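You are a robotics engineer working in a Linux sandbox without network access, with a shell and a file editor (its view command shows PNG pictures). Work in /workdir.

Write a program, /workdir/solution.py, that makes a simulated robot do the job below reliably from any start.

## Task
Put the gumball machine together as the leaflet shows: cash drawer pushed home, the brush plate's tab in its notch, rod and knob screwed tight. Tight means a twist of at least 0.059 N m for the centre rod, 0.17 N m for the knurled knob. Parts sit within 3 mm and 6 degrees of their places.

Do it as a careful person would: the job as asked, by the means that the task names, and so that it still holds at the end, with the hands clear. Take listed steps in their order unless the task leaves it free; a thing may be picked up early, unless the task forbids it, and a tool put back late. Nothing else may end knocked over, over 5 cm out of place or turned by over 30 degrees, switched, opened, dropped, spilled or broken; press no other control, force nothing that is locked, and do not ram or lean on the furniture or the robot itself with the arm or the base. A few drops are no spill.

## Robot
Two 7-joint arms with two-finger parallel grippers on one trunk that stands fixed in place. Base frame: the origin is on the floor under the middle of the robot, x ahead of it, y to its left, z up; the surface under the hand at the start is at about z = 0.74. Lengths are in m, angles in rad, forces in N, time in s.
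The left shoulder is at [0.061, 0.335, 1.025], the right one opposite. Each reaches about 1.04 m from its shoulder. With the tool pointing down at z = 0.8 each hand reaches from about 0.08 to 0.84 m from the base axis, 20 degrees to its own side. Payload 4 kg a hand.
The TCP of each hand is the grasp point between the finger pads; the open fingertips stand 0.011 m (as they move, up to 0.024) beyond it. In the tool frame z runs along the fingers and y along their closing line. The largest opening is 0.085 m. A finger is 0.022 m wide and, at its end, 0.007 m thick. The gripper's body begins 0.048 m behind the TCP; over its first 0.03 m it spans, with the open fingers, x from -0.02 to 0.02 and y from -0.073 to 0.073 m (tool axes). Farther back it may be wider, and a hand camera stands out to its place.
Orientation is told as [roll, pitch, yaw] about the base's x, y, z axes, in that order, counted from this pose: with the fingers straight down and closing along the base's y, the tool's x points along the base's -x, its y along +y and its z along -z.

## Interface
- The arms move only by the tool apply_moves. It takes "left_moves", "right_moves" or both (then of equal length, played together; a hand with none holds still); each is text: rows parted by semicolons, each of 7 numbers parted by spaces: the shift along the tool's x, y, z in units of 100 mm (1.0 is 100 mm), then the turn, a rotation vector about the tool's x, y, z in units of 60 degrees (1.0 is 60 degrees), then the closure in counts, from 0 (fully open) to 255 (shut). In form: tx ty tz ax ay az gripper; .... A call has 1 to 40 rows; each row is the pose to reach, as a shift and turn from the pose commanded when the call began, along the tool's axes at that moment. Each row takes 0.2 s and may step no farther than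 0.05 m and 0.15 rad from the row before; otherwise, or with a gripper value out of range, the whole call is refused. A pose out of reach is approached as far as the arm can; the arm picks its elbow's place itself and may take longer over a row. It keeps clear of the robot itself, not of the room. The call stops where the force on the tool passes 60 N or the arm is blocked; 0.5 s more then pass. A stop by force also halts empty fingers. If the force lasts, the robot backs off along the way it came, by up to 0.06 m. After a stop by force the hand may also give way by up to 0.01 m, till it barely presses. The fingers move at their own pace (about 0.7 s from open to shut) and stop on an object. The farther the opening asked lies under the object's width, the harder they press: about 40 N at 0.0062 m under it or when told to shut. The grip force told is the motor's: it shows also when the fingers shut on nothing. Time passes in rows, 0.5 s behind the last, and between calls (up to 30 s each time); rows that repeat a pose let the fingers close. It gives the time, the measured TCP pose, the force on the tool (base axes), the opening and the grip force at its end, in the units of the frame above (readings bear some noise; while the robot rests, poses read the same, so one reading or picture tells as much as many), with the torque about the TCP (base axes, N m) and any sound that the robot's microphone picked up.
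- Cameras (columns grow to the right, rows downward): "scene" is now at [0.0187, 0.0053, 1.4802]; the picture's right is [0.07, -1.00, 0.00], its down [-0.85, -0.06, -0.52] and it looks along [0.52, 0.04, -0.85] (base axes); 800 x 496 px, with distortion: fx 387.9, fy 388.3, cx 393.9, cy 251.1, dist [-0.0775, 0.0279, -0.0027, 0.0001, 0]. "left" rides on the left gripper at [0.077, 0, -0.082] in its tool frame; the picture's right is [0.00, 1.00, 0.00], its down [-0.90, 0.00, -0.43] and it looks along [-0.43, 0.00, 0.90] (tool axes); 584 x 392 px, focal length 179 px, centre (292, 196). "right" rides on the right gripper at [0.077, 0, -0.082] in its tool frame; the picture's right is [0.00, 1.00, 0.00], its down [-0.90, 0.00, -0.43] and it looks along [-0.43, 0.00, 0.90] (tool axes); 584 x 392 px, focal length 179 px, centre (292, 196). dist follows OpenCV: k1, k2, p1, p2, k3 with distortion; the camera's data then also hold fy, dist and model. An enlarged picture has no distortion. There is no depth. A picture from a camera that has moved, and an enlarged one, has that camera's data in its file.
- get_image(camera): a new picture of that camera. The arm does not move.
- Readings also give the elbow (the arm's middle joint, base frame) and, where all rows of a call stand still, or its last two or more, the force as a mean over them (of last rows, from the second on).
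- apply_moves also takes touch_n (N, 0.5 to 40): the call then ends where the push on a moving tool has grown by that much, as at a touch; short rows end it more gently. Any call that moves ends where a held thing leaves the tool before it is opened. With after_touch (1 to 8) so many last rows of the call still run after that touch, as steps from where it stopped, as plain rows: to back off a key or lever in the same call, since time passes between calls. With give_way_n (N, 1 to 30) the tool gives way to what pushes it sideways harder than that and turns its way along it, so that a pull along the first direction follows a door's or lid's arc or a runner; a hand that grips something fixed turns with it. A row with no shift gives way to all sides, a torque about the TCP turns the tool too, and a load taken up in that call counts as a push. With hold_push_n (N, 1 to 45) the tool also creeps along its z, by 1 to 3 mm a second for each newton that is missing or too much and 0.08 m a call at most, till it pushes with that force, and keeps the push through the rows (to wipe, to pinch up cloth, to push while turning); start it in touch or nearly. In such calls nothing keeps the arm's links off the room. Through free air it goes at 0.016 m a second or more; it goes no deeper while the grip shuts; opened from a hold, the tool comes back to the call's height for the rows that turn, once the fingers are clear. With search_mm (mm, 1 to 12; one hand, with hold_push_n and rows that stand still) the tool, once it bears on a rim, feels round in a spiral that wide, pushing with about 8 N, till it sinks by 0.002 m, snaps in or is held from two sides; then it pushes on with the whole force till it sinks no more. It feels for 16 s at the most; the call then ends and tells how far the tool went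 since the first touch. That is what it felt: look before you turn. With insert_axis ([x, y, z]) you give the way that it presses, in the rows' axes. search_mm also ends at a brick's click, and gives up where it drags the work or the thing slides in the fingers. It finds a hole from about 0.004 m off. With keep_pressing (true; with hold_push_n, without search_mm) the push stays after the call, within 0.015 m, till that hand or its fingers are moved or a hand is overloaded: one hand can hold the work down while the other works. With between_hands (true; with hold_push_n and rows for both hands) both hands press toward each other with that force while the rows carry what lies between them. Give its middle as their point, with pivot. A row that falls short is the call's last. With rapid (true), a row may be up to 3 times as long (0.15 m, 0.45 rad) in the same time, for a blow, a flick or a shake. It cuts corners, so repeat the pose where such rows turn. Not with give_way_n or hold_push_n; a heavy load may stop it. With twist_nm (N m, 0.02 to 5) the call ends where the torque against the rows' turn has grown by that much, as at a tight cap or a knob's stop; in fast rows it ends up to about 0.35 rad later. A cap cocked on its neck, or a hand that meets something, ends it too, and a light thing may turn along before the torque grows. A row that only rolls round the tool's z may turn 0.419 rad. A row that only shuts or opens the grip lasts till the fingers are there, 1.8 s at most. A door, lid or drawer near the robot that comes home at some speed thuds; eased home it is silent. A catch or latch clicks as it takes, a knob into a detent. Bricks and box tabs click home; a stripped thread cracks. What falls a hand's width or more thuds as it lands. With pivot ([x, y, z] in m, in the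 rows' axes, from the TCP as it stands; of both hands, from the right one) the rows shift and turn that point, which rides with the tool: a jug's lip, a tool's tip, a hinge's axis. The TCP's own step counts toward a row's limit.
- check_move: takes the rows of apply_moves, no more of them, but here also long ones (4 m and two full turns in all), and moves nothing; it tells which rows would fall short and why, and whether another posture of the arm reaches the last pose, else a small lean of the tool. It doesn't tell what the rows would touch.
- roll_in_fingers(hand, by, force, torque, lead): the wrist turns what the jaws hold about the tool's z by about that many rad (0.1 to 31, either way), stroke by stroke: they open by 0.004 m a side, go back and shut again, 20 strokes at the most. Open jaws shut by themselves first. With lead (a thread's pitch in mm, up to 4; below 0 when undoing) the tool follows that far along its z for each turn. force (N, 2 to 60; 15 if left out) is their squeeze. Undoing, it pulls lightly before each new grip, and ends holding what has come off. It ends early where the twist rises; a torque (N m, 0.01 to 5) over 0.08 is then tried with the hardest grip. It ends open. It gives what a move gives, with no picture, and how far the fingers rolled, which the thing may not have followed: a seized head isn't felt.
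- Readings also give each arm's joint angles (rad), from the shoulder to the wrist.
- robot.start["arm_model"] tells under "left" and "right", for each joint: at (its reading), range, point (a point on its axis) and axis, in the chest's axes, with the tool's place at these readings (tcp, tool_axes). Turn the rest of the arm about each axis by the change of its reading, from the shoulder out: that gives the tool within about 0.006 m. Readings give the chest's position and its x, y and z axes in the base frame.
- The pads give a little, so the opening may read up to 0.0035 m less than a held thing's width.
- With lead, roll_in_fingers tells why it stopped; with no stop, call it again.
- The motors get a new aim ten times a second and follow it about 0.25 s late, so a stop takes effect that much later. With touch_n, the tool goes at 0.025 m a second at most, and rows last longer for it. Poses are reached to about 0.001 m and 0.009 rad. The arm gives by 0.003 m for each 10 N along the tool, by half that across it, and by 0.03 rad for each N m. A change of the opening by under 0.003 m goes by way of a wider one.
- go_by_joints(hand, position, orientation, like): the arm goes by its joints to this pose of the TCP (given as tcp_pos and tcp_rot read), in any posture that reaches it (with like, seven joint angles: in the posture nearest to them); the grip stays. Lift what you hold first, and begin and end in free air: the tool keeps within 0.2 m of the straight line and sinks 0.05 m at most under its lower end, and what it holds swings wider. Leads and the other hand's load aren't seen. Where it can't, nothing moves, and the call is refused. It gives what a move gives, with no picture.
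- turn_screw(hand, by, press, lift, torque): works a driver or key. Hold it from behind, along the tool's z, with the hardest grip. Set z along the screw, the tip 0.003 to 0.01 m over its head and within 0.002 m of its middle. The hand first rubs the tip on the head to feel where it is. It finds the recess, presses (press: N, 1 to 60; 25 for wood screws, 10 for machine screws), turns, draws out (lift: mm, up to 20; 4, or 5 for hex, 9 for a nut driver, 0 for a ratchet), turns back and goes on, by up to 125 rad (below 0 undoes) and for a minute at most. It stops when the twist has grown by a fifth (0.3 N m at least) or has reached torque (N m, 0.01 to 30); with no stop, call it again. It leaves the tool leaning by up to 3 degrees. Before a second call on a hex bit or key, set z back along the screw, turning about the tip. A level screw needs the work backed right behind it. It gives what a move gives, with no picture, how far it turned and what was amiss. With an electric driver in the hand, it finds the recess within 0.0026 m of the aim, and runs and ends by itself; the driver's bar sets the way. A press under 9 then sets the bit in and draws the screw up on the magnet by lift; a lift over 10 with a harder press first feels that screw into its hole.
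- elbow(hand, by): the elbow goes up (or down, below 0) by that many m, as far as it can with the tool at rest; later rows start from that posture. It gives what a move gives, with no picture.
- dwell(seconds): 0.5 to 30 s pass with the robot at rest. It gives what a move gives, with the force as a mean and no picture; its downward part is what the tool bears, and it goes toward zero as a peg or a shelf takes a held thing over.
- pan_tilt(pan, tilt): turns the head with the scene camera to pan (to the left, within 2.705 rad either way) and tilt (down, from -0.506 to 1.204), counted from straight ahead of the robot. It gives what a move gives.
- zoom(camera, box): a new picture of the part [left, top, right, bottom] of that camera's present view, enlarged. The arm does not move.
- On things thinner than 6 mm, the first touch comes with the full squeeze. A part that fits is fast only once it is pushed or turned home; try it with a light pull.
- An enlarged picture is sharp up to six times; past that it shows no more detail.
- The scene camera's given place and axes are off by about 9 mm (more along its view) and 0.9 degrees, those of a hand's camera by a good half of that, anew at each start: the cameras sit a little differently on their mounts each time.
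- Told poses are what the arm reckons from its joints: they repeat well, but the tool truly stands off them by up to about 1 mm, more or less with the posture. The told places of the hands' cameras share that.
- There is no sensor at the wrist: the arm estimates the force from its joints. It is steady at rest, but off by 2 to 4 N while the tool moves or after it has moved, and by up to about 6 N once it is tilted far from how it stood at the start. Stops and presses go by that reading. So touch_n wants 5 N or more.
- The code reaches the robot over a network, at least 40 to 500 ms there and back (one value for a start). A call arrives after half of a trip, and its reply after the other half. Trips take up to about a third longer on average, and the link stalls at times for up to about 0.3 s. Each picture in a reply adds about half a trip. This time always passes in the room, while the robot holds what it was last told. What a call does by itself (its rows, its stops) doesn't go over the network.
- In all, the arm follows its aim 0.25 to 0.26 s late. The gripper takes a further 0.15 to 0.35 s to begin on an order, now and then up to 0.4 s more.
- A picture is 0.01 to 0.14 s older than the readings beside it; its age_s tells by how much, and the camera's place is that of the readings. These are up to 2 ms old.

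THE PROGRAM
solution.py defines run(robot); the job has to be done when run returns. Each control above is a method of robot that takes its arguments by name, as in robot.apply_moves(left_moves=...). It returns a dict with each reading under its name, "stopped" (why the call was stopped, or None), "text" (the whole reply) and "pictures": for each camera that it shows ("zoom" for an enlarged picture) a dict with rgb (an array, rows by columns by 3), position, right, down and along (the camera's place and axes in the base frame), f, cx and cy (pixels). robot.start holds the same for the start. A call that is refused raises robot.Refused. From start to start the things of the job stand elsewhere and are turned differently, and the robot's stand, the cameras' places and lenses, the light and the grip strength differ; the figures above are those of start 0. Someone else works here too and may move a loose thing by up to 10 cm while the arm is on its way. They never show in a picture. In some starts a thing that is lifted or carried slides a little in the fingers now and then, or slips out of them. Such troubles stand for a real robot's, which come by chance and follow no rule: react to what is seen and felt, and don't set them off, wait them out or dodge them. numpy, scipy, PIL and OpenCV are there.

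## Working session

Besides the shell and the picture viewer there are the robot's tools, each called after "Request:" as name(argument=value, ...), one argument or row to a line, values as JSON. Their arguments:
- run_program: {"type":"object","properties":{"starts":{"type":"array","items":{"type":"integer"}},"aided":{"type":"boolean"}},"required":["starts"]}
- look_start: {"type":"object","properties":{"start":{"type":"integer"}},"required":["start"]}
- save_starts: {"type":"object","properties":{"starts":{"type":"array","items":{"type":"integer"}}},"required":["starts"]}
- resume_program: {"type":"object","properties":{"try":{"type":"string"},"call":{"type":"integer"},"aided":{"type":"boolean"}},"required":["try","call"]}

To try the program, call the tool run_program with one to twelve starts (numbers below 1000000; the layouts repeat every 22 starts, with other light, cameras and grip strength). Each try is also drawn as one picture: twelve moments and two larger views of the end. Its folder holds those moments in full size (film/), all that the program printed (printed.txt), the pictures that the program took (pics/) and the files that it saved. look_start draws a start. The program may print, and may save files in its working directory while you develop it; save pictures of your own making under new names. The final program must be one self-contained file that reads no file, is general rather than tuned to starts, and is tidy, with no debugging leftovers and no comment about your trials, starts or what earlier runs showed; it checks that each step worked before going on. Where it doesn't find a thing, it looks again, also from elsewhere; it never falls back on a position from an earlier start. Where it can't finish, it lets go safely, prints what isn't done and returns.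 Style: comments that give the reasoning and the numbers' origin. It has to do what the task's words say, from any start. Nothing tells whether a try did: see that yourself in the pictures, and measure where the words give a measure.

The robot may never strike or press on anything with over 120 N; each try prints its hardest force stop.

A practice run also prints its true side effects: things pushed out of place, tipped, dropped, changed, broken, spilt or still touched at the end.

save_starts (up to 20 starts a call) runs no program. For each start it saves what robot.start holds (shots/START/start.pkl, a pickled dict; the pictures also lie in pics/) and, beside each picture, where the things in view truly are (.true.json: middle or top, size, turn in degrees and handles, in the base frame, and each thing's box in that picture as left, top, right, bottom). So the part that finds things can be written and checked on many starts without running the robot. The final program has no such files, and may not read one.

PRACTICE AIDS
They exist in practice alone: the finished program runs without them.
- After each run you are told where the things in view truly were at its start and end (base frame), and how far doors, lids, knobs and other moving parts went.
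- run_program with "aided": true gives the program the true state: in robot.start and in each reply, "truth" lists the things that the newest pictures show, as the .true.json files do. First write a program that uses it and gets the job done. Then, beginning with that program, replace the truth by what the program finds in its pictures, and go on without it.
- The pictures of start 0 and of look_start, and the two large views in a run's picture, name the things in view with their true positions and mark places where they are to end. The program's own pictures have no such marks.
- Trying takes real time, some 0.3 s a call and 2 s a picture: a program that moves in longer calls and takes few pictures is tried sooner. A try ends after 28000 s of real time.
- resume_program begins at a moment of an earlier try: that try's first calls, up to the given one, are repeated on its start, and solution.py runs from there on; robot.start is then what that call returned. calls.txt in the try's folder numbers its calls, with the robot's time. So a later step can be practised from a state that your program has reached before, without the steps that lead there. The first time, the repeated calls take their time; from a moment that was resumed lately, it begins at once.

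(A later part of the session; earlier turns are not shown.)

```bash
cd /workdir; cat src/s7_scout.py
```

```text
# ---------------------------------------------------------------- keeping track

SEARCH = ('body', 'block', 'lid', 'wheel', 'drawer', 'ring', 'plate', 'globe', 'knob')  # the plainest first
# A part matches by 0.35 to 0.8 in the scene camera and by 0.5 to 0.9 in a hand's; other things
# seldom by more than 0.3.
LIKELY, SURE = 0.28, 0.4
# The views for measuring a camera's mount: turn, tilt, height over the part, shift to the side.
# Turns tell the camera's place, heights and tilts its direction. The last repeats the first.
ROUND = ((0, 0, 0.05, 0), (2, 0, 0.05, 0), (-2, 0, 0.05, 0), (0, 0, 0.19, 0.09), (0, 0, 0.19, -0.09),
         (0, 0.55, 0.06, 0), (0, 0, 0.05, 0))
MOUNT_UNITS = np.array([MM, MM, MM, 0.002, 0.002, 0.002])


def surroundings(shape, pose, margin):
    """Points that span the part and a margin round it."""
    return (put(pose, shape.hull)[:, None] + margin * unit(np.arange(4) * np.pi / 2)).reshape(-1, 3)


class Scout:
    """Moves the arms about and knows where the things are."""

    def __init__(self, robot):
        self.robot = robot
        self.arms = [Arm(robot, side) for side in ('left', 'right')]
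        self.things = {}            # name: frame
        self.mounted = []           # the parts that are on the machine
        self.doubted = set()        # the things that may no longer be at their frames
        self.mistaken = []          # names and frames that a closer look has ruled out
        self.close_ups = {}         # name: the arm and the view that it was last inspected with
        self.scene_mount = np.zeros(6)
        self.scene_error = 0.035    # how far the scene camera errs on the table, till it is measured
        self.scene_box = None
        self.planner = None

    def go(self, arm, goal):
        """Takes a hand to the goal, with the other out of the way. An empty hand travels above
        all loose things, wherever they may have been put; a part is carried as low as it can be."""
        for other in self.arms:
            if other is not arm and not np.allclose(other.pose, other.parking):
                self.travel(other, other.parking)
        self.travel(arm, goal)

    def travel(self, arm, goal):
        lumps = laden(arm.load, arm.held) if arm.load else hand_lumps(arm.opening)
        least = min(arm.pose[2], goal[2]) if arm.load else TABLE + 0.19
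        stopped = arm.play(self.planner.route(arm, goal, lumps, without(self.things, arm.load), least))
        if stopped:
            arm.exit = [arm.in_reach(shifted(arm.pose, 0.08 * UP))]
            raise Setback(f'the {arm.side} arm was stopped: {stopped}')

    def park(self):
        for arm in self.arms:
            if not np.allclose(arm.pose, arm.parking):
                if self.planner:
                    self.travel(arm, arm.parking)
                else:       # the hands begin above everything
                    arm.move(np.r_[0.52, 0.3 * arm.sign, 1.12, 0, 0, 0], arm.parking)

    def note(self, name, pose):
        """Notes a thing's frame, and those of the things that ride on it."""
        if name == 'body' and name in self.things:
            change = pose @ np.linalg.inv(self.things[name])
            self.things.update({part: change @ self.things[part] for part in self.mounted})
        rod = self.things.get('rod')
        if name == 'block' and 'rod' not in self.mounted and (rod is None or abs(rod[2, 3] - TABLE - PEG) < MM):
            self.things['rod'] = moved(pose, np.r_[PEG * UP, 0, 0, 0])
        self.things[name] = pose

    def scene_view(self):
        """An enlarged picture of the table from the head."""
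        self.park()
        if not self.scene_box:
            self.robot.pan_tilt(pan=0.1, tilt=0.85)
            whole = self.robot.get_image(camera='scene')['pictures']['scene']
            top = CELLS[Table(View(whole, camera_of(whole), self.scene_mount), {}).top > 0]
            top = top[norm(top[:, :2], axis=1) < 1.05]
            self.scene_box = zoom_box(whole, camera_of(whole), np.r_[top - 0.03 * UP, top + 0.1 * UP])
        picture = self.robot.zoom(camera='scene', box=self.scene_box)['pictures']['zoom']
        return View(picture, camera_of(picture), self.scene_mount)

    def chart(self, view):
        table = Table(view, self.things)
        table.room -= self.scene_error
        self.planner = Planner(self.arms, table)

    def guesses(self, view, name, least):
        """The frames where this view shows the thing at least so well, the best first."""
        view.hide(without(self.things, name, *(self.mounted if name == 'body' else ['rod'] * (name == 'block'))))
        return [pose for match, pose in candidates(view, name, self.planner.table) if match > least
                and not any(name == other and apart(pose, place) < 0.015 for other, place in self.mistaken)][:3]

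    def doubt(self, name):
        """Has a thing looked for at the next survey. Till then it is still steered round."""
        name = 'body' if name in self.mounted else 'block' if name == 'rod' else name
        self.doubted.add(name)
        self.mistaken = [entry for entry in self.mistaken if entry[0] != name]

    def survey(self):
        """Looks over the table. What is new, has moved or is in doubt is then inspected by a hand."""
        view = self.scene_view()
        self.chart(view)
        known, news = dict(self.things), {}
        for name in SEARCH:
            shape, match = SHAPES[name], 0
            if name in self.mounted:
                continue
            if name in known:
                view.focus(known[name], self.things)
                match = view.match(shape, settle_on(view, shape, known[name], 0.003 + self.scene_error))[0]
            news[name] = self.guesses(view, name, max(LIKELY, match + 0.1)) if match < SURE else []
            if name in self.doubted and name in known:
                news[name].append(known[name])
            if news[name]:
                self.note(name, news[name][0])
        if any(news.values()):
            self.chart(view)
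        for name, poses in news.items():
            if not any(self.inspect(name, pose) for pose in poses):
                if name in known:
                    self.note(name, known[name])
                else:
                    self.things.pop(name, None)
                if name in self.doubted or name not in known:
                    self.hunt(name)

    def inspect(self, name, guess):
        """Has a hand look at the thing from above. Returns whether it is there."""
        shape, span = SHAPES[name], 0.012 + self.scene_error
        for plan in self.planner.lookouts(put(guess, shape.height * UP), self.things):
            self.go(plan.arm, plan.grip)
            view = plan.arm.view(surroundings(shape, guess, span))
            view.focus(guess, without(self.things, name, *self.mounted))
            # Till a camera's mount is measured, its height is off as well.
            pose = locate(view, shape, guess, span, 0.02 * (not plan.arm.calibrated))
            if view.match(shape, pose)[0] < SURE:
                break
            if name in ('body', 'plate'):
                pose = front_of(view, pose) if name == 'body' else turned_to_fit(view, shape, pose)
            if pose is not None:
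                self.note(name, upright(pose[:2, 3], yaw_of(pose), guess[2, 3]))
                self.close_ups[name] = (plan.arm, view)
                self.doubted.discard(name)
                return True
        self.mistaken.append((name, guess))
        return False

    def hunt(self, name):
        """Goes over the table with the hand cameras, for a thing that the head doesn't see."""
        spots = CELLS[::50, ::50][self.planner.table.top[::50, ::50] > -0.04]
        # What the head can't see is most likely behind the body.
        behind = self.things['body'][:3, 3] * [1.15, 1.15, 1] if 'body' in self.things else spots.mean(axis=0)
        for spot in sorted(spots, key=lambda spot: norm(spot - behind)):
            for plan in self.planner.lookouts(spot, self.things)[:1]:
                self.go(plan.arm, plan.grip)
                view = plan.arm.view(spot + corners(-0.15, 0.15, -0.15, 0.15, 0, 0))
                if any(self.inspect(name, pose) for pose in self.guesses(view, name, LIKELY)):
                    return
        self.mistaken.clear()
        raise Setback(f'the {name} is not to be found')

    def calibrate(self, arm):
        """Measures the mount of a hand's camera: only the true one lets views from all round
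        agree on where a part stands."""
        def poses_for(name):
            top = put(self.things[name], SHAPES[name].height * UP)
            azimuth = arm.azimuth(top)
            poses = [shifted(look_pose(top, azimuth + turn, tilt, height), side * unit(azimuth + np.pi / 2))
                     for turn, tilt, height, side in ROUND]
            return [pose for pose in map(arm.in_reach, poses)
                    if self.planner.price(arm, [pose], hand_lumps(0.085), self.things) < 0.25 + abs(pose[4])]

        def merit(name):
            return len(poses_for(name)) - 8 * abs(norm(self.things[name][:2, 3] - arm.shoulder[:2]) - 0.52)

        name = max(('body', 'wheel', 'ring', 'drawer', 'lid', 'plate'), key=merit)
        shape, part, views, seen = SHAPES[name], self.things[name], [], []
        for pose in poses_for(name):
            self.go(arm, pose)
            views.append(arm.view(surroundings(shape, part, 0.02)))
            views[-1].focus(part, self.things)
            seen.append(settle_on(views[-1], shape, part, 0.021, lift=0.02))
            if views[-1].match(shape, seen[-1])[0] < SURE:
                raise Setback(f'the {name} is no longer where it was', name)
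        mount, freedom = arm.mount, np.r_[SLIDE, TURN[:shape.period > 0]] * [MM, MM, MM, 0.02, 0.02, 0.02]

        def misses(x):
            for view in views:
                view.remount(mount + x[:6] * MOUNT_UNITS)
            return [view.misses(moved(part, x[6:] @ freedom), edges) for view, edges in zip(views, snapped)]

        for tolerance in (5, 0.5, 0.25):
            snapped = [view.snap(shape, pose, 0.8 * MM) for view, pose in zip(views, seen)]
            x = solve(lambda x: np.concatenate(misses(x)), 6 + len(freedom), tolerance)
            worst = max(np.median(abs(miss)) if len(miss) else np.inf for miss in misses(x))
            mount, part = mount + x[:6] * MOUNT_UNITS, moved(part, x[6:] @ freedom)
            seen = [view.fit(shape, part, np.r_[SLIDE, LIFT], (1.5, 0.8)) for view in views]
        if len(views) < 4 or worst > 0.6:
            raise Setback(f'the views of the {arm.side} camera disagree', name)
        arm.mount, arm.calibrated = mount, True
        self.close_ups[name] = (arm, views[-1])
        for name, (other, view) in self.close_ups.items():
            if other is arm and name in self.things:
                view.remount(mount)
                self.note(name, settle_on(view, SHAPES[name], self.things[name], 0.015))

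    def calibrate_scene(self):
        """Measures the mount of the scene camera on the things that the hands have measured."""
        view, pairs = self.scene_view(), []
        for name in SEARCH:
            view.hide({})
            seen = settle_on(view, SHAPES[name], self.things[name], self.scene_error)
            if view.match(SHAPES[name], seen)[0] > SURE:
                pairs.append((self.things[name], view.snap(SHAPES[name], seen, 2 * MM)))
        if len(pairs) < 4:
            raise Setback('the head sees too few of the parts')

        def misses(x):
            view.remount(self.scene_mount + x * MOUNT_UNITS)
            # The weight keeps the pull toward the told mount in proportion to the hands' errors.
            return 0.1 * np.concatenate([view.misses(pose, edges) for pose, edges in pairs])

        for tolerance in (2, 0.3, 0.1):
            self.scene_mount = self.scene_mount + solve(misses, 6, tolerance) * MOUNT_UNITS
        self.scene_error = 0.0
```

```bash
cd /workdir; cat src/s8_job.py
```

```text
# ---------------------------------------------------------------- the job

BASE = dict(ring='globe', lid='rod', knob='lid')    # what a part is lined up with, if not the body
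RUN_UP = dict(globe=0.014, ring=0.018)              # these two come down far before they can touch
# The twists to screw to: well over the 0.059 and 0.17 N m asked, since the arm only estimates them.
TWIST = dict(rod=0.12, knob=0.26)
TOUCH = 6           # N; the estimated force wanders by 2 to 4
DEEP = 0.0015       # a part that stops within this of its seat's height is down
LEDGE = 0.0047      # how far the plate stays up with its tab beside the notch
SETBACKS = 5       # so many failed steps are made up for


class Job(Scout):
    """Handles the parts."""

    def __init__(self, robot):
        super().__init__(robot)
        self.done = []          # the parts that are checked to be home
        self.prepared = False

    # ------------------------------------------------------------ picking up and setting down

    def grasp(self, name, plan):
        """Closes the fingers on a thing, after a last look at it."""
        arm, shape, grip, known = plan.arm, SHAPES[name], GRIPS[name], self.things[name]
        arm.set_fingers(grip.opening)
        self.go(arm, backed(plan.grip, BACK))
        view = arm.view(surroundings(shape, known, 0.012))
        view.focus(known, self.things)
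        part = settle_on(view, shape, known, 0.009, np.inf if name == 'rod' else 0.2)
        if view.match(shape, part)[0] < SURE:
            raise Setback(f'the {name} is no longer where it was', name)
        self.note(name, part)
        turn = wrap(yaw_of(part) - yaw_of(known), shape.period) if grip.headings else 0
        pose = grip_pose(name, part, plan.grip[3] + turn, plan.grip[4])
        arm.move(backed(pose, min(0.012 + (shape.height - grip.low) / np.cos(pose[4]), BACK)), speed=0.1)
        arm.exit = [backed(pose, BACK)]
        if arm.move(pose, speed=0.025, touch=TOUCH + 2):
            raise Setback(f'the fingers met something at the {name}', name)
        arm.set_fingers(0)
        if abs(arm.opening - grip.width) > 0.0035:
            raise Setback(f'the fingers shut to {arm.opening / MM:.0f} mm at the {name}', name)
        arm.load, arm.held = name, np.linalg.inv(arm.tool) @ part

    def pick(self, name, plan):
        """Grasps a part and lifts it clear."""
        arm = plan.arm
        self.grasp(name, plan)
        part, rise = self.things[name], RAISE
        if name in self.mounted:
            self.mounted.remove(name)
            rise = TABLE + HOVER[name] - part[2, 3]
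        arm.exit = [shifted(arm.pose, rise * UP)]
        arm.leave()

    def look_in_hand(self, arm):
        """Measures how the part sits in the fingers. As a rule it has only been pushed to their
        middle. If it has slid, that was along the pads or about their closing line."""
        name, shape = arm.load, SHAPES[arm.load]
        view = arm.view(surroundings(shape, arm.tool @ arm.held, 0.008))
        before, (forward, across, down) = arm.tool @ arm.held, arm.tool[:3, :3].T
        level = np.r_[SLIDE, TURN[:shape.period > 0]]
        steady = view.fit(shape, before, level)
        pads = put(before, np.array(GRIPS[name].point))
        turned = [frame(pads, spin(angle * across)) @ frame(-pads, np.eye(3)) @ before for angle in steps(0.5, 0.05)]
        shifts = np.array([x * forward + z * down for x, z in product(steps(0.012, 0.0015), repeat=2)])
        slid = max((view.fit(shape, start, np.r_[level, LIFT, [np.r_[0, 0, 0, across]]])
                    for start in (steady, view.search(shape, turned, shifts, 0.0015))),
                   key=lambda pose: view.evidence(shape, pose))
        part = slid if view.evidence(shape, slid) > 1.1 * view.evidence(shape, steady) + 6 else steady
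        if view.match(shape, part)[0] < LIKELY:
            raise Setback(f'the {name} does not show in the fingers')
        arm.held = np.linalg.inv(arm.tool) @ part

    def lower(self, arm, goal, run_up=np.inf, beyond=0.002):
        """Lowers the held part to this frame by touch. Returns how far it stays above it."""
        end = arm.pose_for(goal, arm.held)
        if arm.pose[2] - end[2] < run_up + MM or not arm.move(shifted(end, run_up * UP), touch=TOUCH + 2):
            arm.move(shifted(end, -beyond * UP), speed=0.012, touch=TOUCH)
        return (arm.tool @ arm.held)[2, 3] - goal[2, 3]

    def let_go(self, arm):
        """Opens the fingers and draws them back."""
        name = arm.load
        arm.release(GRIPS[name].opening)
        arm.exit = [backed(arm.pose, BACK)]
        arm.leave()

    def set_down(self, arm, goal, height=RAISE):
        """Sets the held part down from this height. Returns whether the place was free."""
        name = arm.load
        self.go(arm, arm.in_reach(shifted(arm.pose_for(goal, arm.held), height * UP)))
        with suppress(Setback):     # it is set down by touch all the same
            self.look_in_hand(arm)
        arm.exit = [arm.pose]
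        if self.lower(arm, goal, 0.018) > 0.008:
            arm.leave()
            return False
        self.note(name, goal)
        self.let_go(arm)
        return True

    def put_back(self, arm):
        """Sets the held part down after a setback. If the machine may stand elsewhere now, the
        part comes down from above its height."""
        top = max(self.things[name][2, 3] + SHAPES[name].height for name in ('body', *self.mounted))
        height, taken = top - TABLE + 0.02 if 'body' in self.doubted else RAISE, []
        for _ in range(3):
            plan = self.planner.refuge(arm, self.things, taken)
            if not plan:
                break
            if 'body' in self.doubted:
                arm.move(arm.in_reach(np.r_[arm.pose[:2], max(plan.grip[2] + height, arm.pose[2]), arm.pose[3:]]))
            if self.set_down(arm, plan.goal, height):
                return
            taken.append(plan.goal[:3, 3])
        raise Setback(f'there is no free place for the {arm.load}')

    def set_aside(self, name, lanes, site):
        plan = self.planner.aside(name, self.things, lanes, site)
        if not plan:
            raise Setback(f'no hand can take the {name} to a free place', name)
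        self.pick(name, plan)
        if not self.set_down(plan.arm, plan.goal):
            raise Setback(f'something is in the way of the {name}')

    def slide_body(self, site):
        """Draws the body over the table by its post."""
        body = self.things['body']
        shift = site[:3, 3] - body[:3, 3]
        plans = []
        for plan in self.planner.grips('body', body, self.things):
            poses = [shifted(plan.grip, shift / 2), shifted(plan.grip, shift), backed(shifted(plan.grip, shift), BACK)]
            plans.append(plan._replace(cost=plan.cost + self.planner.price(
                plan.arm, poses, hand_lumps(GRIPS['body'].opening), without(self.things, 'body'))))
        plan = best_of(plans)
        if not plan:
            raise Setback('no hand can move the body', 'body')
        arm = plan.arm
        self.grasp('body', plan)
        arm.exit = []
        arm.move(shifted(arm.pose, site[:3, 3] - self.things['body'][:3, 3]), speed=0.04)
        self.note('body', site)
        self.let_go(arm)
        if not self.inspect('body', site):
            raise Setback('the body has not arrived', 'body')

    def prepare(self):
        """Brings the body where the hands can work on it, and clears the drawer's way."""
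        site, lanes, blockers = self.planner.site(self.things)
        self.prepared = not blockers and apart(site, self.things['body']) < MM
        for name in blockers:
            self.set_aside(name, lanes, site)
            self.survey()
        if apart(site, self.things['body']) > 0.015:
            self.slide_body(site)

    # ------------------------------------------------------------ mounting

    def sight(self, arm, name, hover):
        """Carries the part near its hovering frame, and measures it and what it goes onto.
        Returns the body's frame, centred on that."""
        base = BASE.get(name, 'body')
        shape, known = MOUNTED[base], self.things[base]
        self.go(arm, self.planner.sighting(arm, arm.pose_for(hover, arm.held), base, self.things))
        self.look_in_hand(arm)
        view = arm.view(surroundings(shape, known, 0.008))
        view.focus(known, without(self.things, name))
        view.hidden |= arm.shadow(view, arm.tool)
        seen = settle_on(view, shape, known, 0.006, np.inf if base == 'rod' else 0.06)
        if view.match(shape, seen)[0] < SURE:
            raise Setback('the machine is no longer where it was', 'body')
        if base == 'body':
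            self.note('body', seen)
        return upright(seen[:2, 3], yaw_of(self.things['body']))

    def find_notch(self, arm, seat):
        """Lowers the plate till its tab just brushes the ledge, and swings it to and fro there.
        The tab has only a degree of play; pressed harder on the ledge, it would tip the plate."""
        def at(turn, depth):
            return seat @ upright((0, 0), turn, LEDGE - depth)

        if self.lower(arm, at(0, -0.0005), beyond=0) < DEEP:
            swings = [arm.pose_for(at(turn, depth), arm.held) for turn, depth in
                      zip((0, 0.05, -0.05, 0.05, -0.05, 0), np.linspace(-0.0005, 0.0015, 6))]
            arm.play([pose for a, b in zip(swings, swings[1:]) for pose in between(a, b, 1, 0.02)])

    def put_on(self, name, plan):
        """Lowers the held part over the machine's axis till it is seated, or bears on its thread."""
        arm, yaw = plan.arm, yaw_of(plan.goal) - yaw_of(self.things['body'])
        self.pick(name, plan)
        # A plate that has jammed has turned in the fingers, which its camera can't always see.
        for _ in range(1 if name == 'plate' else 3):
            base = self.sight(arm, name, seat_of(name, self.things['body'], HOVER[name], yaw=yaw))
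            if name == 'knob' and not self.coaxial(arm):
                raise Setback('the knob sits askew in the fingers')
            hover = arm.pose_for(seat_of(name, base, HOVER[name], yaw=yaw), arm.held)
            seat = seat_of(name, base, SEAT[name] + THREAD.get(name, 0), yaw=yaw)
            self.go(arm, hover)
            arm.exit = [hover]
            if name == 'plate':
                self.find_notch(arm, seat)
            short = self.lower(arm, seat, RUN_UP.get(name, np.inf))
            if short > DEEP and name not in ('plate', 'ring'):      # these two would only tip
                arm.press([arm.pose] * 2, 6, search_mm=3)
                short = (arm.tool @ arm.held)[2, 3] - seat[2, 3]
            if short < DEEP:
                self.things[name] = seat
                self.mounted.append(name)
                return
            arm.leave()
        raise Setback(f'the {name} does not go down')

    @staticmethod
    def coaxial(arm):
        """Whether the held part would run true when the wrist turns."""
        return norm(put(arm.held, np.array(GRIPS[arm.load].point))[:2]) < 0.0012 and arm.held[2, 2] < -np.cos(0.03)

    def check(self, arm, name):
        """Makes sure, with a picture from just over it, that a part sits level on its seat."""
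        shape, seat = MOUNTED[name], self.things[name]
        view = arm.view(surroundings(shape, seat, 0.01))
        view.focus(seat, self.things)
        level = settle_on(view, shape, seat, 0.003, np.inf if name == 'rod' else 0.1)
        free = view.fit(shape, level, np.r_[SLIDE, LIFT, LEAN, TURN[:shape.period > 0]])
        askew = lean_of(free) > 0.045 or free[2, 3] - seat[2, 3] > 0.002
        if view.match(shape, level)[0] < SURE or askew and view.evidence(shape, free) > 1.1 * view.evidence(shape, level):
            raise Setback(f'the {name} does not sit right')
        self.things[name] = level

    def screw(self, arm, name):
        """Turns a part home with the fingers. It is tight when the twist is reached twice, and
        the second time without turning further."""
        arm.exit = [shifted(arm.pose, BACK * UP)]
        left, was_tight = 2 * np.pi * (THREAD[name] + 0.004) / PITCH, False
        for _ in range(12):
            rolled, tight = arm.roll(3 if was_tight else 14, TWIST[name])
            if tight and was_tight and abs(rolled) < 0.2:
                arm.release(GRIPS[name].opening)
                arm.leave()
                self.things[name] = seat_of(name, upright(arm.pose[:2]))
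                return
            left, was_tight = left - abs(rolled), tight
            if left < 0:
                break
        raise Setback(f'the {name} does not get tight')

    def regrip(self, name):
        """Takes hold of a part that stands on its thread, from straight above."""
        plan = self.planner.screwing(name, self.things)
        if not plan:
            raise Setback(f'no hand can turn the {name}', 'body')
        self.grasp(name, plan)
        return plan.arm

    def put_drawer_in(self, plan):
        """Lands the drawer's end on the plinth's lip, and slides it in as far as the hand can."""
        arm, name = plan.arm, 'drawer'
        self.pick(name, plan)
        for lift in (0.0005, 0.0015, -0.0005):      # the slot is 2.4 mm higher than the drawer
            body = self.sight(arm, name, seat_of(name, self.things['body'], HOVER[name] + 0.03, DRAWER_CLEAR))
            clear, over, lip, inside = (
                arm.pose_for(seat_of(name, body, height, out), arm.held)
                for height, out in ((HOVER[name], DRAWER_CLEAR), (HOVER[name], DRAWER_LIP),
                                    (SEAT[name] + lift, DRAWER_LIP), (SEAT[name] + lift, DRAWER_IN)))
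            self.go(arm, clear)
            arm.move(over, speed=0.06)
            arm.move(lip, speed=0.02)
            arm.exit = [lip, clear]
            arm.move(inside, speed=0.02, touch=TOUCH + 2)
            if norm((arm.real - inside)[:2]) < 0.008:
                self.things[name] = seat_of(name, body, out=DRAWER_IN)
                self.mounted.append(name)
                self.let_go(arm)
                return
            arm.leave()
        raise Setback('the drawer does not go in')

    def drawer_gap(self, arm):
        """How far the drawer stands out, from a picture of it and the body."""
        body = self.things['body']
        front = MOUNTED['drawer']
        view = arm.view(np.r_[surroundings(SHAPES['body'], body, 0.005),
                              put(seat_of('drawer', body, out=DRAWER_IN + 0.01), front.hull)])
        body = settle_on(view, SHAPES['body'], body, 0.006, 0.06)
        home = seat_of('drawer', body)
        drawer = view.search(front, [home], np.arange(-0.003, 0.045, MM)[:, None] * home[:3, 0], MM)
        drawer = view.fit(front, drawer, SLIDE)
        if min(view.match(SHAPES['body'], body)[0], view.match(front, drawer)[0]) < LIKELY:
            raise Setback('the drawer does not show in the body', 'body')
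        self.note('body', body)
        self.things['drawer'] = drawer
        return (drawer - home)[:3, 3] @ home[:3, 0]

    def push_drawer_home(self):
        """Pushes the drawer's handle with shut fingertips, till a picture shows no gap."""
        plan = self.planner.pushing(self.things)
        if not plan:
            raise Setback('no hand can push the drawer', 'body')
        arm, planned = plan.arm, self.things['body']
        lookouts = self.planner.lookouts(put(planned, np.array([0.07, 0, 0.03])), self.things, [arm])
        for beyond in (0.0005, 0.0015, 0.003, None):
            arm.set_fingers(0.085)
            self.go(arm, lookouts[0].grip)
            gap = self.drawer_gap(arm)
            if gap < MM:
                return
            if beyond is None:
                raise Setback('the drawer does not go home')
            out = self.things['body'][:3, 0]
            end = pose_of(self.things['body'] @ np.linalg.inv(planned) @ tool_frame(plan.grip), plan.grip[3])
            start = shifted(end, (gap + 0.008) * out)
            arm.set_fingers(0)
            self.go(arm, shifted(start, 0.06 * UP))
            arm.exit = [arm.pose]
            if arm.move(start, speed=0.025, touch=TOUCH + 2):
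                raise Setback('the fingers met something before the drawer', 'body')
            arm.exit = [start, *arm.exit]
            arm.move(shifted(end, -beyond * out), speed=0.012, touch=TOUCH + 3)
            arm.leave()

    def mount(self, name):
        """Takes the next step with this part."""
        if name != 'drawer' or name not in self.mounted:
            plan = self.planner.direct(name, self.things[name], self.things)
            if not plan:
                return self.set_aside(name, np.zeros((0, 5)), self.things['body'])
        if name == 'drawer':
            if name not in self.mounted:
                self.put_drawer_in(plan)
            self.push_drawer_home()
        else:
            arm = plan.arm
            self.put_on(name, plan)
            if name not in THREAD:
                self.let_go(arm)
            else:
                if not self.coaxial(arm):
                    self.let_go(arm)
                    arm = self.regrip(name)
                self.screw(arm, name)
            self.check(arm, name)
        self.done.append(name)

    # ------------------------------------------------------------ the whole

    def step(self):
        self.survey()
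        if self.scene_error:
            for arm in self.arms:
                if not arm.calibrated:
                    self.calibrate(arm)
            self.calibrate_scene()
        elif not self.prepared:
            self.prepare()
        else:
            self.mount(ORDER[len(self.done)])

    def free_hands(self):
        """Backs out, and sets down what is held."""
        for arm in self.arms:
            if arm.load == 'body':
                self.let_go(arm)
            elif arm.load:
                arm.leave()
                self.put_back(arm)
            elif arm.exit:
                arm.set_fingers(min(arm.opening + 0.012, 0.085))
                arm.leave()

    def work(self):
        setbacks = 0
        for _ in range(40 + SETBACKS):
            try:
                self.free_hands()
                if len(self.done) == len(ORDER):
                    return self.park()
                self.step()
            except (Setback, self.robot.Refused) as setback:
                print(f'Trying again: {setback}.')
                setbacks += 1
                if setbacks > SETBACKS:
                    break
                if getattr(setback, 'lost', None):
                    self.doubt(setback.lost)
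        raise GiveUp('too many steps have failed')


def run(robot):
    job = Job(robot)
    try:
        job.work()
        print('The gumball machine is put together.')
    except GiveUp as reason:
        print(f'Giving up: {reason}. Not done: {", ".join(ORDER[len(job.done):])}.')
        try:
            job.free_hands()
            job.park()
        except (Setback, robot.Refused) as setback:
            print(f'The hands could not be cleared: {setback}.')
```

```bash
cd /workdir; cat dev/hook.py dev/mk.sh dev/ed.py dev/lv.py dev/x1.py dev/x2.py dev/t4.py; ls runs
```

```text
# ======== DEV HOOK
import time as _t, pickle as _p, traceback as _tb
np.set_printoptions(precision=1, suppress=True, linewidth=200)
_TR = {}; _STATES = {}; _LOG = []; _S = dict(n=0, clock=0, t0=_t.time())
def _tpose(t):
    n = t['name'].split()[-1]; y = np.radians(t['yaw']); c = np.array(t['centre'])
    c = c + {'body': .006, 'plate': .0027}.get(n, 0) * unit(y + np.pi / 2)
    return upright(c, y, t['foot_top_z'][0])
def _err(name, pose):
    t = _TR.get(name)
    if not t: return ''
    T = _tpose(t); per = SHAPES[name].period
    return 'err %s%s tt%s' % ((pose - T)[:3, 3] * 1000, ' y%.1f' % np.degrees(wrap(yaw_of(pose) - yaw_of(T), per)) if per else '', t.get('tilt'))
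def _say(*a): print('[%d %.0fs]' % (_S['n'], _S['clock']), *a)
class _Robot:
    def __init__(s, r): s.r = r; s.start = r.start; s.Refused = r.Refused
    def __getattr__(s, k):
        def call(**kw):
            rep = getattr(s.r, k)(**kw); _S['n'] += 1; _S['clock'] = rep.get('clock', _S['clock']); _S['rep'] = rep
            for t in rep.get('truth') or []:
                nm = t['name'].split()[-1]; old = _TR.get(nm); _TR[nm] = t
                if old and nm in SHAPES and nm not in _S.setdefault('handled', set()) and not any(a.load == nm for a in _S['job'].arms) and norm(np.subtract(old['centre'], t['centre'])) > .003:
                    _say('  MOVED', nm, np.subtract(t['centre'], old['centre']) * 1000, 'yaw', t['yaw'] - old['yaw'], 'tilt', t.get('tilt'))
                if k == 'zoom' and not any(a.load == nm for a in _S['job'].arms): _S.setdefault('handled', set()).discard(nm)
            for a in _S['job'].arms if 'job' in _S else []:
                if a.load: _S.setdefault('handled', set()).update([a.load] + (_S['job'].mounted if a.load == 'body' else []))
            snd = [l for l in rep['text'].split('\n') if 'sound' in l.lower() or 'microphone' in l.lower()]
            if snd or rep.get('stopped') and 'as much as was asked' not in rep['stopped'] and 'twist' not in rep['stopped']: _say('  !', k, rep.get('stopped'), snd)
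            if 'job' in _S:
                j = _S['job']
                _STATES[_S['n']] = _p.dumps(({a: b for a, b in vars(j).items() if a not in ('robot', 'arms', 'planner', 'close_ups')},
                    [{a: b for a, b in vars(m).items() if a not in ('robot', 'whole_picture')} for m in j.arms]))
            if k == 'zoom':
                pic = rep['pictures']['zoom']; _S['pic'] = _S['n']
                _LOG.append(dict(n=_S['n'], cam=kw['camera'], truth=rep.get('truth'), pic={**{a: b for a, b in pic.items() if a != 'rgb'}}))
            return rep
        return call
def _wrap(cls, name, after=None, before=None):
    old = getattr(cls, name)
    def new(self, *a, **k):
        if before: before(self, *a, **k)
        r = old(self, *a, **k)
        if after: after(self, r, *a, **k)
        return r
    setattr(cls, name, new)
def _viewed(arm, v, pts):
    _LOG[-1].update(told=v.told, mount=arm.mount.copy(), tool=arm.tool.copy(), opening=arm.opening, load=arm.load, held=arm.held, things=dict(_S['job'].things), why=_tb.extract_stack()[-3].name)
_wrap(Arm, 'view', _viewed)
def _matched(v, r, shape, pose):
    why = _tb.extract_stack()[-3].name
    if why in ('candidates', 'survey', 'calibrate_scene', 'locate'): return
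    name = [n for d in (SHAPES, MOUNTED) for n, s in d.items() if s is shape][0]
    _LOG[-1].setdefault('fits', []).append((name, shape is not SHAPES[name], pose))
    if why != 'calibrate' or r[0] < .5: _say(' ', why, name, 'm %.2f/%.2f' % r, 'lean %.1f' % np.degrees(lean_of(pose)), _err(name, pose))
_wrap(View, 'match', _matched)
_wrap(Job, 'calibrate', lambda j, r, arm: _say('calibrated', arm.side, arm.mount * 1000))
_wrap(Job, 'calibrate_scene', lambda j, r: _say('scene', j.scene_mount * 1000, '|', ' '.join('%s %s' % (n, _err(n, T)[4:].split(' tt')[0]) for n, T in j.things.items())))
_wrap(Job, 'grasp', lambda j, r, n, p: _say('  opening %.1f' % (p.arm.opening * 1000)), lambda j, n, p: _say('GRASP', n, p.arm.side, 'h %.2f t %.2f cost %.2f' % (p.grip[3], p.grip[4], p.cost)))
_wrap(Job, 'lower', lambda j, r, arm, g, *u, **k: _say('  lowered short %.1f' % (r * 1000), 'off', ((arm.tool @ arm.held) - g)[:2, 3] * 1000, 'F', np.array(_S['rep'][arm.side + '_ft_force'])))
_wrap(Arm, 'press', lambda a, r, *x, **k: _say('  pressed, foot z %.1f' % (((a.tool @ a.held)[2, 3] - TABLE) * 1000)))
_wrap(Job, 'drawer_gap', lambda j, r, arm: _say('  gap %.1f' % (r * 1000)))
_wrap(Job, 'set_aside', None, lambda j, n, l, s: _say('ASIDE', n))
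_wrap(Job, 'slide_body', None, lambda j, s: _say('SLIDE', (s - j.things['body'])[:2, 3] * 1000))
_wrap(Job, 'inspect', lambda j, r, n, g: (not r or n in ('body', 'plate')) and _say('  inspected', n, r, _err(n, j.things[n]) if r else ''))
_wrap(Job, 'put_back', None, lambda j, a: _say('PUT BACK', a.load))
_wrap(Job, 'hunt', None, lambda j, n: _say('HUNT', n))
_wrap(Arm, 'roll', lambda a, r, *x: _say('  rolled', r, 'z %.1f' % ((a.real[2] - TABLE) * 1000)))
_wrap(Job, '__init__', lambda j, r, rb: _S.update(job=j))
_run = run
def run(robot):
    try: _run(_Robot(robot))
    except Exception: print(_tb.format_exc())
    _p.dump(_LOG, open('log.pkl', 'wb')); _p.dump(_STATES, open('states.pkl', 'wb'))
    _say('END real %.0fs cpu %.0fs' % (_t.time() - _S['t0'], _t.process_time()))

def _resume(robot, run, n, **given):
    """A job in the state that it had after call n (a zoom) of that run."""
    import glob, os
    d = '/workdir/runs/' + run; L = _p.load(open(d + '/log.pkl', 'rb'))
    files = sorted(glob.glob(d + '/pics/*_zoom.png'), key=lambda f: int(f.split('/')[-1].split('_')[0]))
    st = _p.load(open('/workdir/shots/0/start.pkl', 'rb'))
    r = _Robot(robot); _S['n'] = n
    r.start = dict(robot.start); r.start['pictures'] = {c: robot.get_image(camera=c)['pictures'][c] for c in ('left', 'right')}
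    job = Job(r)
    if os.path.exists(d + '/states.pkl'):
        a, b = _p.loads(_p.load(open(d + '/states.pkl', 'rb'))[n]); vars(job).update(a)
        for arm, x in zip(job.arms, b): vars(arm).update(x); arm.read(robot.start)
    else:
        for arm in job.arms:
            e = [e for e in L if e['cam'] == arm.side and e['n'] <= n][-1]
            arm.mount, arm.calibrated = e['mount'], True
            if e['n'] == n: arm.load, arm.held, job.things = e['load'], e['held'], dict(e['things'])
            arm.closure = 255 if arm.load else int(np.clip(round((0.0853 - arm.opening) / 0.000335), 0, 255))
            if norm(arm.pose[:3] - arm.parking[:3]) < .005: arm.pose = arm.parking
        line = [l for l in open(d + '/printed.txt') if ' scene [' in l][0]
        job.scene_mount = np.array(line.split('scene [')[1].split(']')[0].split(), float) / 1000; job.scene_error = 0.; job.prepared = True
    vars(job).update(given)
    sc = [(e, f) for e, f in zip(L, files) if e['cam'] == 'scene' and e['n'] <= n]
    if sc:
        e, f = sc[-1]; pic = dict(e['pic'], rgb=cv2.imread(f)[:, :, ::-1].copy())
        job.chart(View(pic, camera_of(pic), job.scene_mount))
    return job
def _dev(f):
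    def run(robot):
        try: f(robot)
        except Exception: print(_tb.format_exc())
        _p.dump(_LOG, open('log.pkl', 'wb')); _p.dump(_STATES, open('states.pkl', 'wb'))
        _say('END real %.0fs cpu %.0fs' % (_t.time() - _S['t0'], _t.process_time()))
    return run
#!/bin/sh
cd /workdir; cat src/s?_*.py > solution.py; [ "$1" = final ] || cat dev/hook.py $1 >> solution.py; python3 -m pyflakes solution.py 2>/dev/null; python3 -c "import solution"; wc -l solution.py
import glob
def sub(a,b,cnt=1):
    hits=[f for f in sorted(glob.glob('/workdir/src/s?_*.py')) if a in open(f).read()]
    n=sum(open(f).read().count(a) for f in hits)
    assert n>=1 and (cnt==0 or n==cnt),(n,a)
    for f in hits:
        s=open(f).read(); open(f,'w').write(s.replace(a,b))
def cut(a,b,new):
    """replace from a up to (not including) b"""
    hits=[f for f in sorted(glob.glob('/workdir/src/s?_*.py')) if a in open(f).read()]
    assert len(hits)==1,(hits,a); s=open(hits[0]).read(); assert s.count(a)==1,a; i=s.index(a); j=s.index(b,i+1) if b else len(s)
    open(hits[0],'w').write(s[:i]+new+s[j:])
import pickle,sys,time,glob,json
for f in sorted(glob.glob('/workdir/src/s?_*.py')): exec(open(f).read())
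exec(open('/workdir/dev/vt.py').read().split("np.set_printoptions")[1].join(["np.set_printoptions",""]))
def load(run):
    d='/workdir/runs/'+run; L=pickle.load(open(d+'/log.pkl','rb'))
    for e,f in zip(L,sorted(glob.glob(d+'/pics/*_zoom.png'),key=lambda f:int(f.split('/')[-1].split('_')[0]))): e['file']=f
    return {e['n']:e for e in L}
def view_of(e,mount=None):
    pic=dict(e['pic']); pic['rgb']=cv2.imread(e['file'])[:,:,::-1].copy()
    if 'told' in e:
        v=View(pic,e['told'],e['mount'] if mount is None else mount); v.hidden=v.fingers=v.outline(e['tool'],finger_solids(e['opening']))
    else: v=View(pic,camera_of(pic),np.zeros(6) if mount is None else mount)
    return v,pic
def truths(e): return {t['name'].split()[-1]:t for t in e['truth'] or []}
if __name__=='__main__' and sys.argv[0].endswith('lv.py'):
    L=load(sys.argv[1]); ims=[]
    for n in map(int,sys.argv[3:]):
        e=L[n]; v,pic=view_of(e)
        im=drawv(v,pic,[((MOUNTED if m else SHAPES)[nm],T) for nm,m,T in e.get('fits',[])]); cv2.putText(im,'%d %s'%(n,e.get('why','')),(5,15),0,.5,(255,255,255)); ims.append(im)
    mosaic(ims,int(sys.argv[2]),size=(584,392))
@_dev
def run(robot):
    job=_resume(robot,'021_start23',247,mounted=list(ORDER[:5]),done=list(ORDER[:5]))
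    arm=job.arms[0]; name='ring'
    T=_tpose([t for t in robot.dwell(seconds=.5).get('truth') or robot.get_image(camera='left')['truth'] if t['name'].endswith('globe')][0])
    yaw=yaw_of(arm.tool@arm.held)
    base=upright(job.things['globe'][:2,3],0)
    print('base err',(base-T)[:2,3]*1000,'heading',arm.pose[3])
    def at(dx,dy,h): return arm.pose_for(moved(seat_of(name,base,h,yaw=yaw),np.r_[dx*MM*unit(arm.pose[3])+dy*MM*unit(arm.pose[3]+np.pi/2),0,0,0]),arm.held)
    arm.move(at(0,0,HOVER[name]),speed=.08); arm.move(at(0,0,SEAT[name]+.014),speed=.05)
    for dx,dy in ((0,0),(0,.7),(0,-.7),(0,1.4),(0,-1.4),(0,2.1),(0,-2.1),(.7,0),(-.7,0),(1.4,0),(-1.4,0)):
        arm.move(at(dx,dy,SEAT[name]+.014),speed=.03)
        r=robot.dwell(seconds=.5); F0=np.array(r['left_ft_force']); M0=np.array(r['left_torque'])
        arm.move(at(dx,dy,SEAT[name]-.001),speed=.006,touch=4)
        r=robot.get_image(camera='left'); tr={t['name'].split()[-1]:t for t in r['truth']}
        rep=_S['rep']
        print(dx,dy,'short %.1f'%(((arm.tool@arm.held)[2,3]-TABLE-SEAT[name])*1000),'ring',(_tpose(tr['ring'])-T)[:3,3]*1000,tr['ring'].get('tilt'),'globe',(_tpose(tr['globe'])-T)[:3,3]*1000,tr['globe'].get('tilt'),'F',np.array(rep['left_ft_force'])-F0,'M',(np.array(rep['left_torque'])-M0)*100)
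        arm.move(at(dx,dy,SEAT[name]+.014),speed=.03)
@_dev
def run(robot):
    r=_Robot(robot); job=Job(r)
    def truth():
        r.get_image(camera='scene')
        for n,t in _TR.items():
            if n in SHAPES: job.things[n]=_tpose(t)
        if 'rod' in job.things and 'block' not in job.things: job.things['block']=upright(job.things['rod'][:2,3])
        if 'block' in job.things: job.things['block']=upright(job.things['block'][:2,3],yaw_of(job.things['block']))
    v=job.scene_view(); truth(); job.scene_error=0.015; job.chart(v)
    for name in ('knob','ring','lid','rod','globe','wheel','plate','drawer','knob','ring','lid'):
        try:
            if name not in job.things or _TR[name].get('tilt',0)>5 or job.things[name][2,3]<.7: continue
            plans=[p for p in job.planner.grips(name,job.things[name],job.things,.3) if p.arm.reaches(shifted(p.grip,HOVER[name]*UP))]
            if not plans: continue
            p=plans[0]; arm=p.arm; g=GRIPS[name]; old=dict(_TR[name])
            arm.set_fingers(g.opening); job.go(arm,backed(p.grip,BACK)); rep=r.get_image(camera=arm.side)
            if norm(np.subtract(_TR[name]['centre'],old['centre']))>.002: truth(); continue
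            arm.move(p.grip,speed=.06); arm.set_fingers(0); arm.load=name; arm.held=np.linalg.inv(arm.tool)@job.things[name]
            t0=_S['clock']
            try:
                arm.move(shifted(p.grip,RAISE*UP),speed=.08); arm.move(shifted(p.grip,max(HOVER[name],.06)*UP),speed=.11); r.dwell(seconds=2); r.get_image(camera=arm.side)
                t=_TR[name]; d=(np.subtract(t['centre'],old['centre'])-(arm.real-p.grip)[:3])*1000
                if norm(d)>2.5 or t.get('tilt',0)>2: _say('SLID',name,d,'tilt',t.get('tilt'),'yaw',t['yaw']-old['yaw'])
                arm.move(shifted(p.grip,(0.03 if name=='rod' else 0.012)*UP),speed=.11); arm.move(p.grip,speed=.025,touch=6); arm.release(g.opening); arm.move(backed(p.grip,BACK))
            except Setback as e:
                z=arm.real[2]-p.grip[2]; r.dwell(seconds=2); arm.move(arm.in_reach(shifted(arm.pose,.1*UP))); r.get_image(camera=arm.side); truth(); t=_TR[name]
                _say('OUT',name,e,'z %.0f'%(z*1000),'landed',np.subtract(t['centre'],old['centre'])*1000,'tilt',t.get('tilt'),t.get('foot_top_z'))
            print(name,end=' ')
        except Setback as e: _say('setback',name,e)
    job.park()
exec(open('/workdir/dev/vt.py').read())
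maps=pickle.load(open('/workdir/dev/maps.pkl','rb'))
class FR: pass
for i in map(int,sys.argv[1:]):
    tb,parts,TR=maps[i]
    r=FR(); r.start=pickle.load(open(f'/workdir/shots/{i}/start.pkl','rb'))
    arms=[Arm(r,'left'),Arm(r,'right')]
    for a in arms: a.pose=a.parking
    P=Planner(arms,tb)
    things={n:TR.get(n,parts.get(n)) for n in SHAPES}
    things['block']=parts['block'].copy(); things['block'][:2,3]=TR['rod'][:2,3]
    t0=time.time()
    try:
        site,lanes,blockers=P.site(things)
    except GiveUp as e:
        print(i,e); continue
    print(i,'body',things['body'][:2,3],'yaw %.0f'%np.degrees(yaw_of(things['body'])),'shift',(site-things['body'])[:2,3],blockers,'%.1fs'%(time.time()-t0))
    def show(tag,n,p,t0):
        print('   ',tag,n,'NONE' if not p else '%s cost %.2f grip %s goal %s'%(p.arm.side,p.cost,p.grip[:5].round(2),p.goal[:2,3].round(2)),'%.1fs'%(time.time()-t0))
    for n in blockers:
        t0=time.time(); p=P.aside(n,things,lanes,site); show('aside',n,p,t0)
        if p: things[n]=p.goal
    if apart(site,things['body'])>0.001:
        g=P.grips('body',things['body'],things); print('    body grips',len(g),g[0].arm.side if g else None)
    things['body']=site
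    for n in ORDER:
        t0=time.time(); p=P.direct(n,things[n],things)
        if not p:
            p=P.aside(n,things,np.zeros((0,5)),site); show('aside',n,p,t0)
            if not p: continue
            things[n]=p.goal; t0=time.time(); p=P.direct(n,things[n],things)
        if not p or p.cost>0.6 or time.time()-t0>1: show('direct',n,p,t0)
        if p:
            things[n]=seat_of(n,site)
002_start0
003_start0
004_start4
005_start4
006_start9
007_start0
007_start1
007_start10
007_start11
007_start2
007_start3
007_start4
007_start5
007_start6
007_start7
007_start8
007_start9
008_start9
009_start9
010_start9
011_start9
012_start9
013_start9
014_start9
015_start9
016_start9
017_start9
018_start9
019_start9
020_start0
020_start1
020_start10
020_start7
021_start22
021_start23
021_start29
021_start32
022_start23
023_start0
023_start1
023_start10
023_start11
023_start2
023_start3
023_start32
023_start4
023_start5
023_start6
023_start7
023_start8
```

```bash
cd /workdir; cat runs/022_start23/printed.txt | cut -c1-250; for d in runs/023_*; do echo == $d; grep -v '^\s*$' $d/printed.txt | cut -c1-220 | head -30; done
```

```text
base err [ 0.1 -0.4] heading -0.2425896535865433
0 0 short 7.4 ring [  0.   0. 110.] 0 globe [0. 0. 0.] 0 F [ 0.6 -0.8  0.7] M [20. 11. -3.]
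0 0.7 short 0.5 ring [  0.   1. 104.] 0 globe [0. 0. 0.] 0 F [-1.  -0.1  2.9] M [  5. -11.   5.]
0 -0.7 short 3.9 ring [ -1.  -1. 107.] 0 globe [-1.  0.  0.] 0 F [-0.9 -0.5 -1. ] M [ 1. -9.  1.]
0 1.4 short 7.2 ring [  0.   1. 110.] 0 globe [0. 1. 0.] 0 F [ 0.8 -0.3  0.4] M [ 6. 11. -1.]
0 -1.4 short 7.6 ring [  0.   0. 111.] 0 globe [0. 1. 0.] 0 F [-0.2  0.3  0.4] M [ 4. -8. -7.]
0 2.1 short 0.4 ring [  0.   1. 104.] 0 globe [0. 0. 0.] 0 F [0.9 1.1 3. ] M [-16.  23.  -8.]
0 -2.1 short 9.5 ring [ -1.  -3. 113.] 0 globe [0. 0. 0.] 0 F [0.2 1.4 1.1] M [-20.   3.   3.]
0.7 0 short 3.8 ring [  0.   0. 107.] 0 globe [0. 0. 0.] 0 F [ 0.   0.8 -1.1] M [-8. -2.  1.]
-0.7 0 short 0.4 ring [  0.  -1. 104.] 0 globe [-1.  0.  0.] 0 F [-1.9  1.7  2.4] M [-31. -15.  -3.]
1.4 0 short 8.4 ring [  1.  -1. 112.] 0 globe [0. 0. 0.] 0 F [ 1.1 -0.6  1.2] M [11. 13.  1.]
-1.4 0 short 0.5 ring [ -1.   0. 104.] 0 globe [-1.  0.  0.] 0 F [-0.1 -0.1  2.6] M [6. 2. 8.]
[282 810s] END real 1352s cpu 2s
== runs/023_start0
knob [26 66s]   MOVED ring [32. 81.  0.] yaw 0.0 tilt 0
[32 75s] OUT ring the ring has slipped out of the fingers z 36 landed [32. 81.  0.] tilt 0 [0.74, 0.753]
ring lid rod globe wheel plate drawer knob ring lid [156 364s] END real 425s cpu 3s
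== runs/023_start1
knob ring lid rod [72 135s]   ! apply_moves stopped in row 11 (left hand): the held thing left the tool; the commanded pose is now the measured one []
[76 139s] OUT globe the globe has slipped out of the fingers z 14 landed [-4. -9.  0.] tilt 0 [0.74, 0.853]
globe wheel plate knob ring lid [143 261s] END real 311s cpu 3s
== runs/023_start10
[12 27s]   MOVED knob [40. 36.  0.] yaw 10.0 tilt 0
[18 34s] OUT knob the knob has slipped out of the fingers z 35 landed [40. 36.  0.] tilt 0 [0.74, 0.758]
knob ring lid rod wheel plate drawer knob ring lid [141 276s] END real 335s cpu 3s
== runs/023_start11
ring lid rod globe wheel plate drawer ring lid [133 280s] END real 323s cpu 2s
== runs/023_start2
knob [25 50s]   MOVED ring [ 76. -34.   0.] yaw 0.0 tilt 0
[31 57s] OUT ring the ring has slipped out of the fingers z 36 landed [ 76. -34.   0.] tilt 0 [0.74, 0.753]
ring rod globe wheel plate drawer knob ring [126 240s] END real 265s cpu 2s
== runs/023_start3
knob lid [45 94s] SLID rod [ -0.3   0.9 -25.8] tilt 1 yaw 0.0
rod [55 113s]   ! apply_moves stopped in row 3 (left hand): the held thing left the tool; the commanded pose is now the measured one []
[59 117s] OUT globe the globe has slipped out of the fingers z 35 landed [  9. -14.   0.] tilt 0 [0.74, 0.853]
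globe wheel plate drawer knob [119 232s]   ! apply_moves stopped in row 8 (right hand): the held thing left the tool; the commanded pose is now the measured one []
[123 236s] OUT lid the lid has slipped out of the fingers z 162 landed [-17.  20.   0.] tilt 0 [0.74, 0.766]
lid [124 240s] END real 294s cpu 2s
== runs/023_start32
knob ring lid rod wheel plate drawer [110 202s]   ! apply_moves stopped in row 7 (left hand): the held thing left the tool; the commanded pose is now the measured one []
[114 207s] OUT knob the knob has slipped out of the fingers z 156 landed [ 42. 114.   0.] tilt 180 [0.74, 0.758]
knob ring [137 252s] SLID lid [-0.7  0.  -5.8] tilt 0 yaw 0.0
lid [142 264s] END real 308s cpu 3s
== runs/023_start4
[12 28s]   MOVED knob [-47. -41.   0.] yaw 5.0 tilt 0
[18 34s] OUT knob the knob has slipped out of the fingers z 35 landed [-47. -41.   0.] tilt 0 [0.74, 0.758]
knob ring lid rod globe wheel plate drawer [124 234s]   ! apply_moves stopped in row 3 (right hand): the held thing left the tool; the commanded pose is now the measured one []
[124 234s] setback knob the right arm was stopped: stopped in row 3 (right hand): the held thing left the tool; the commanded pose is now the measured one
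[133 251s] SLID ring [1.1 2.2 2.1] tilt 0 yaw 0.0
ring [146 274s] SLID lid [1.5 1.6 1.5] tilt 0 yaw 13.0
lid [151 287s] END real 318s cpu 3s
== runs/023_start5
knob lid rod globe wheel plate drawer knob lid [128 236s] END real 271s cpu 2s
== runs/023_start6
knob [29 74s]   ! apply_moves stopped in row 10 (right hand): the held thing left the tool; the commanded pose is now the measured one []
[33 78s] OUT ring the ring has slipped out of the fingers z 249 landed [-165.   40.    7.] tilt 14 [0.737, 0.77]
ring lid rod globe wheel plate [103 227s]   MOVED drawer [ 6. 55.  0.] yaw 8.0 tilt 0
[109 235s] OUT drawer the drawer has slipped out of the fingers z 37 landed [ 6. 55.  0.] tilt 0 [0.74, 0.765]
drawer [117 259s]   ! apply_moves stopped in row 8 (right hand): the held thing left the tool; the commanded pose is now the measured one []
[121 264s] OUT knob the knob has slipped out of the fingers z 166 landed [0. 3. 0.] tilt 0 [0.74, 0.758]
knob lid [135 298s] END real 360s cpu 2s
== runs/023_start7
knob [31 62s]   ! apply_moves stopped in row 10 (left hand): the held thing left the tool; the commanded pose is now the measured one []
[35 67s] OUT ring the ring has slipped out of the fingers z 62 landed [25. 25.  0.] tilt 0 [0.74, 0.753]
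ring lid [58 114s]   ! apply_moves stopped in row 1 (left hand): the held thing left the tool; the commanded pose is now the measured one []
[58 114s] setback wheel the left arm was stopped: stopped in row 1 (left hand): the held thing left the tool; the commanded pose is now the measured one
[62 123s]   MOVED plate [ 57. -28.   0.] yaw 0.0 tilt 0
[68 130s] OUT plate the plate has slipped out of the fingers z 34 landed [ 57. -28.   0.] tilt 0 [0.74, 0.754]
plate drawer knob ring [118 239s]   ! apply_moves stopped in row 8 (right hand): the held thing left the tool; the commanded pose is now the measured one []
[122 243s] OUT lid the lid has slipped out of the fingers z 180 landed [ 6. 19.  0.] tilt 0 [0.74, 0.766]
lid [123 246s] END real 289s cpu 3s
== runs/023_start8
[12 26s]   MOVED knob [ 50. -18.   0.] yaw -4.0 tilt 0
[18 33s] OUT knob the knob has slipped out of the fingers z 36 landed [ 50. -18.   0.] tilt 0 [0.74, 0.758]
knob ring lid rod globe wheel plate drawer knob [135 247s] SLID ring [0.5 0.2 2.7] tilt 0 yaw 4.0
ring lid [154 287s] END real 332s cpu 3s
```

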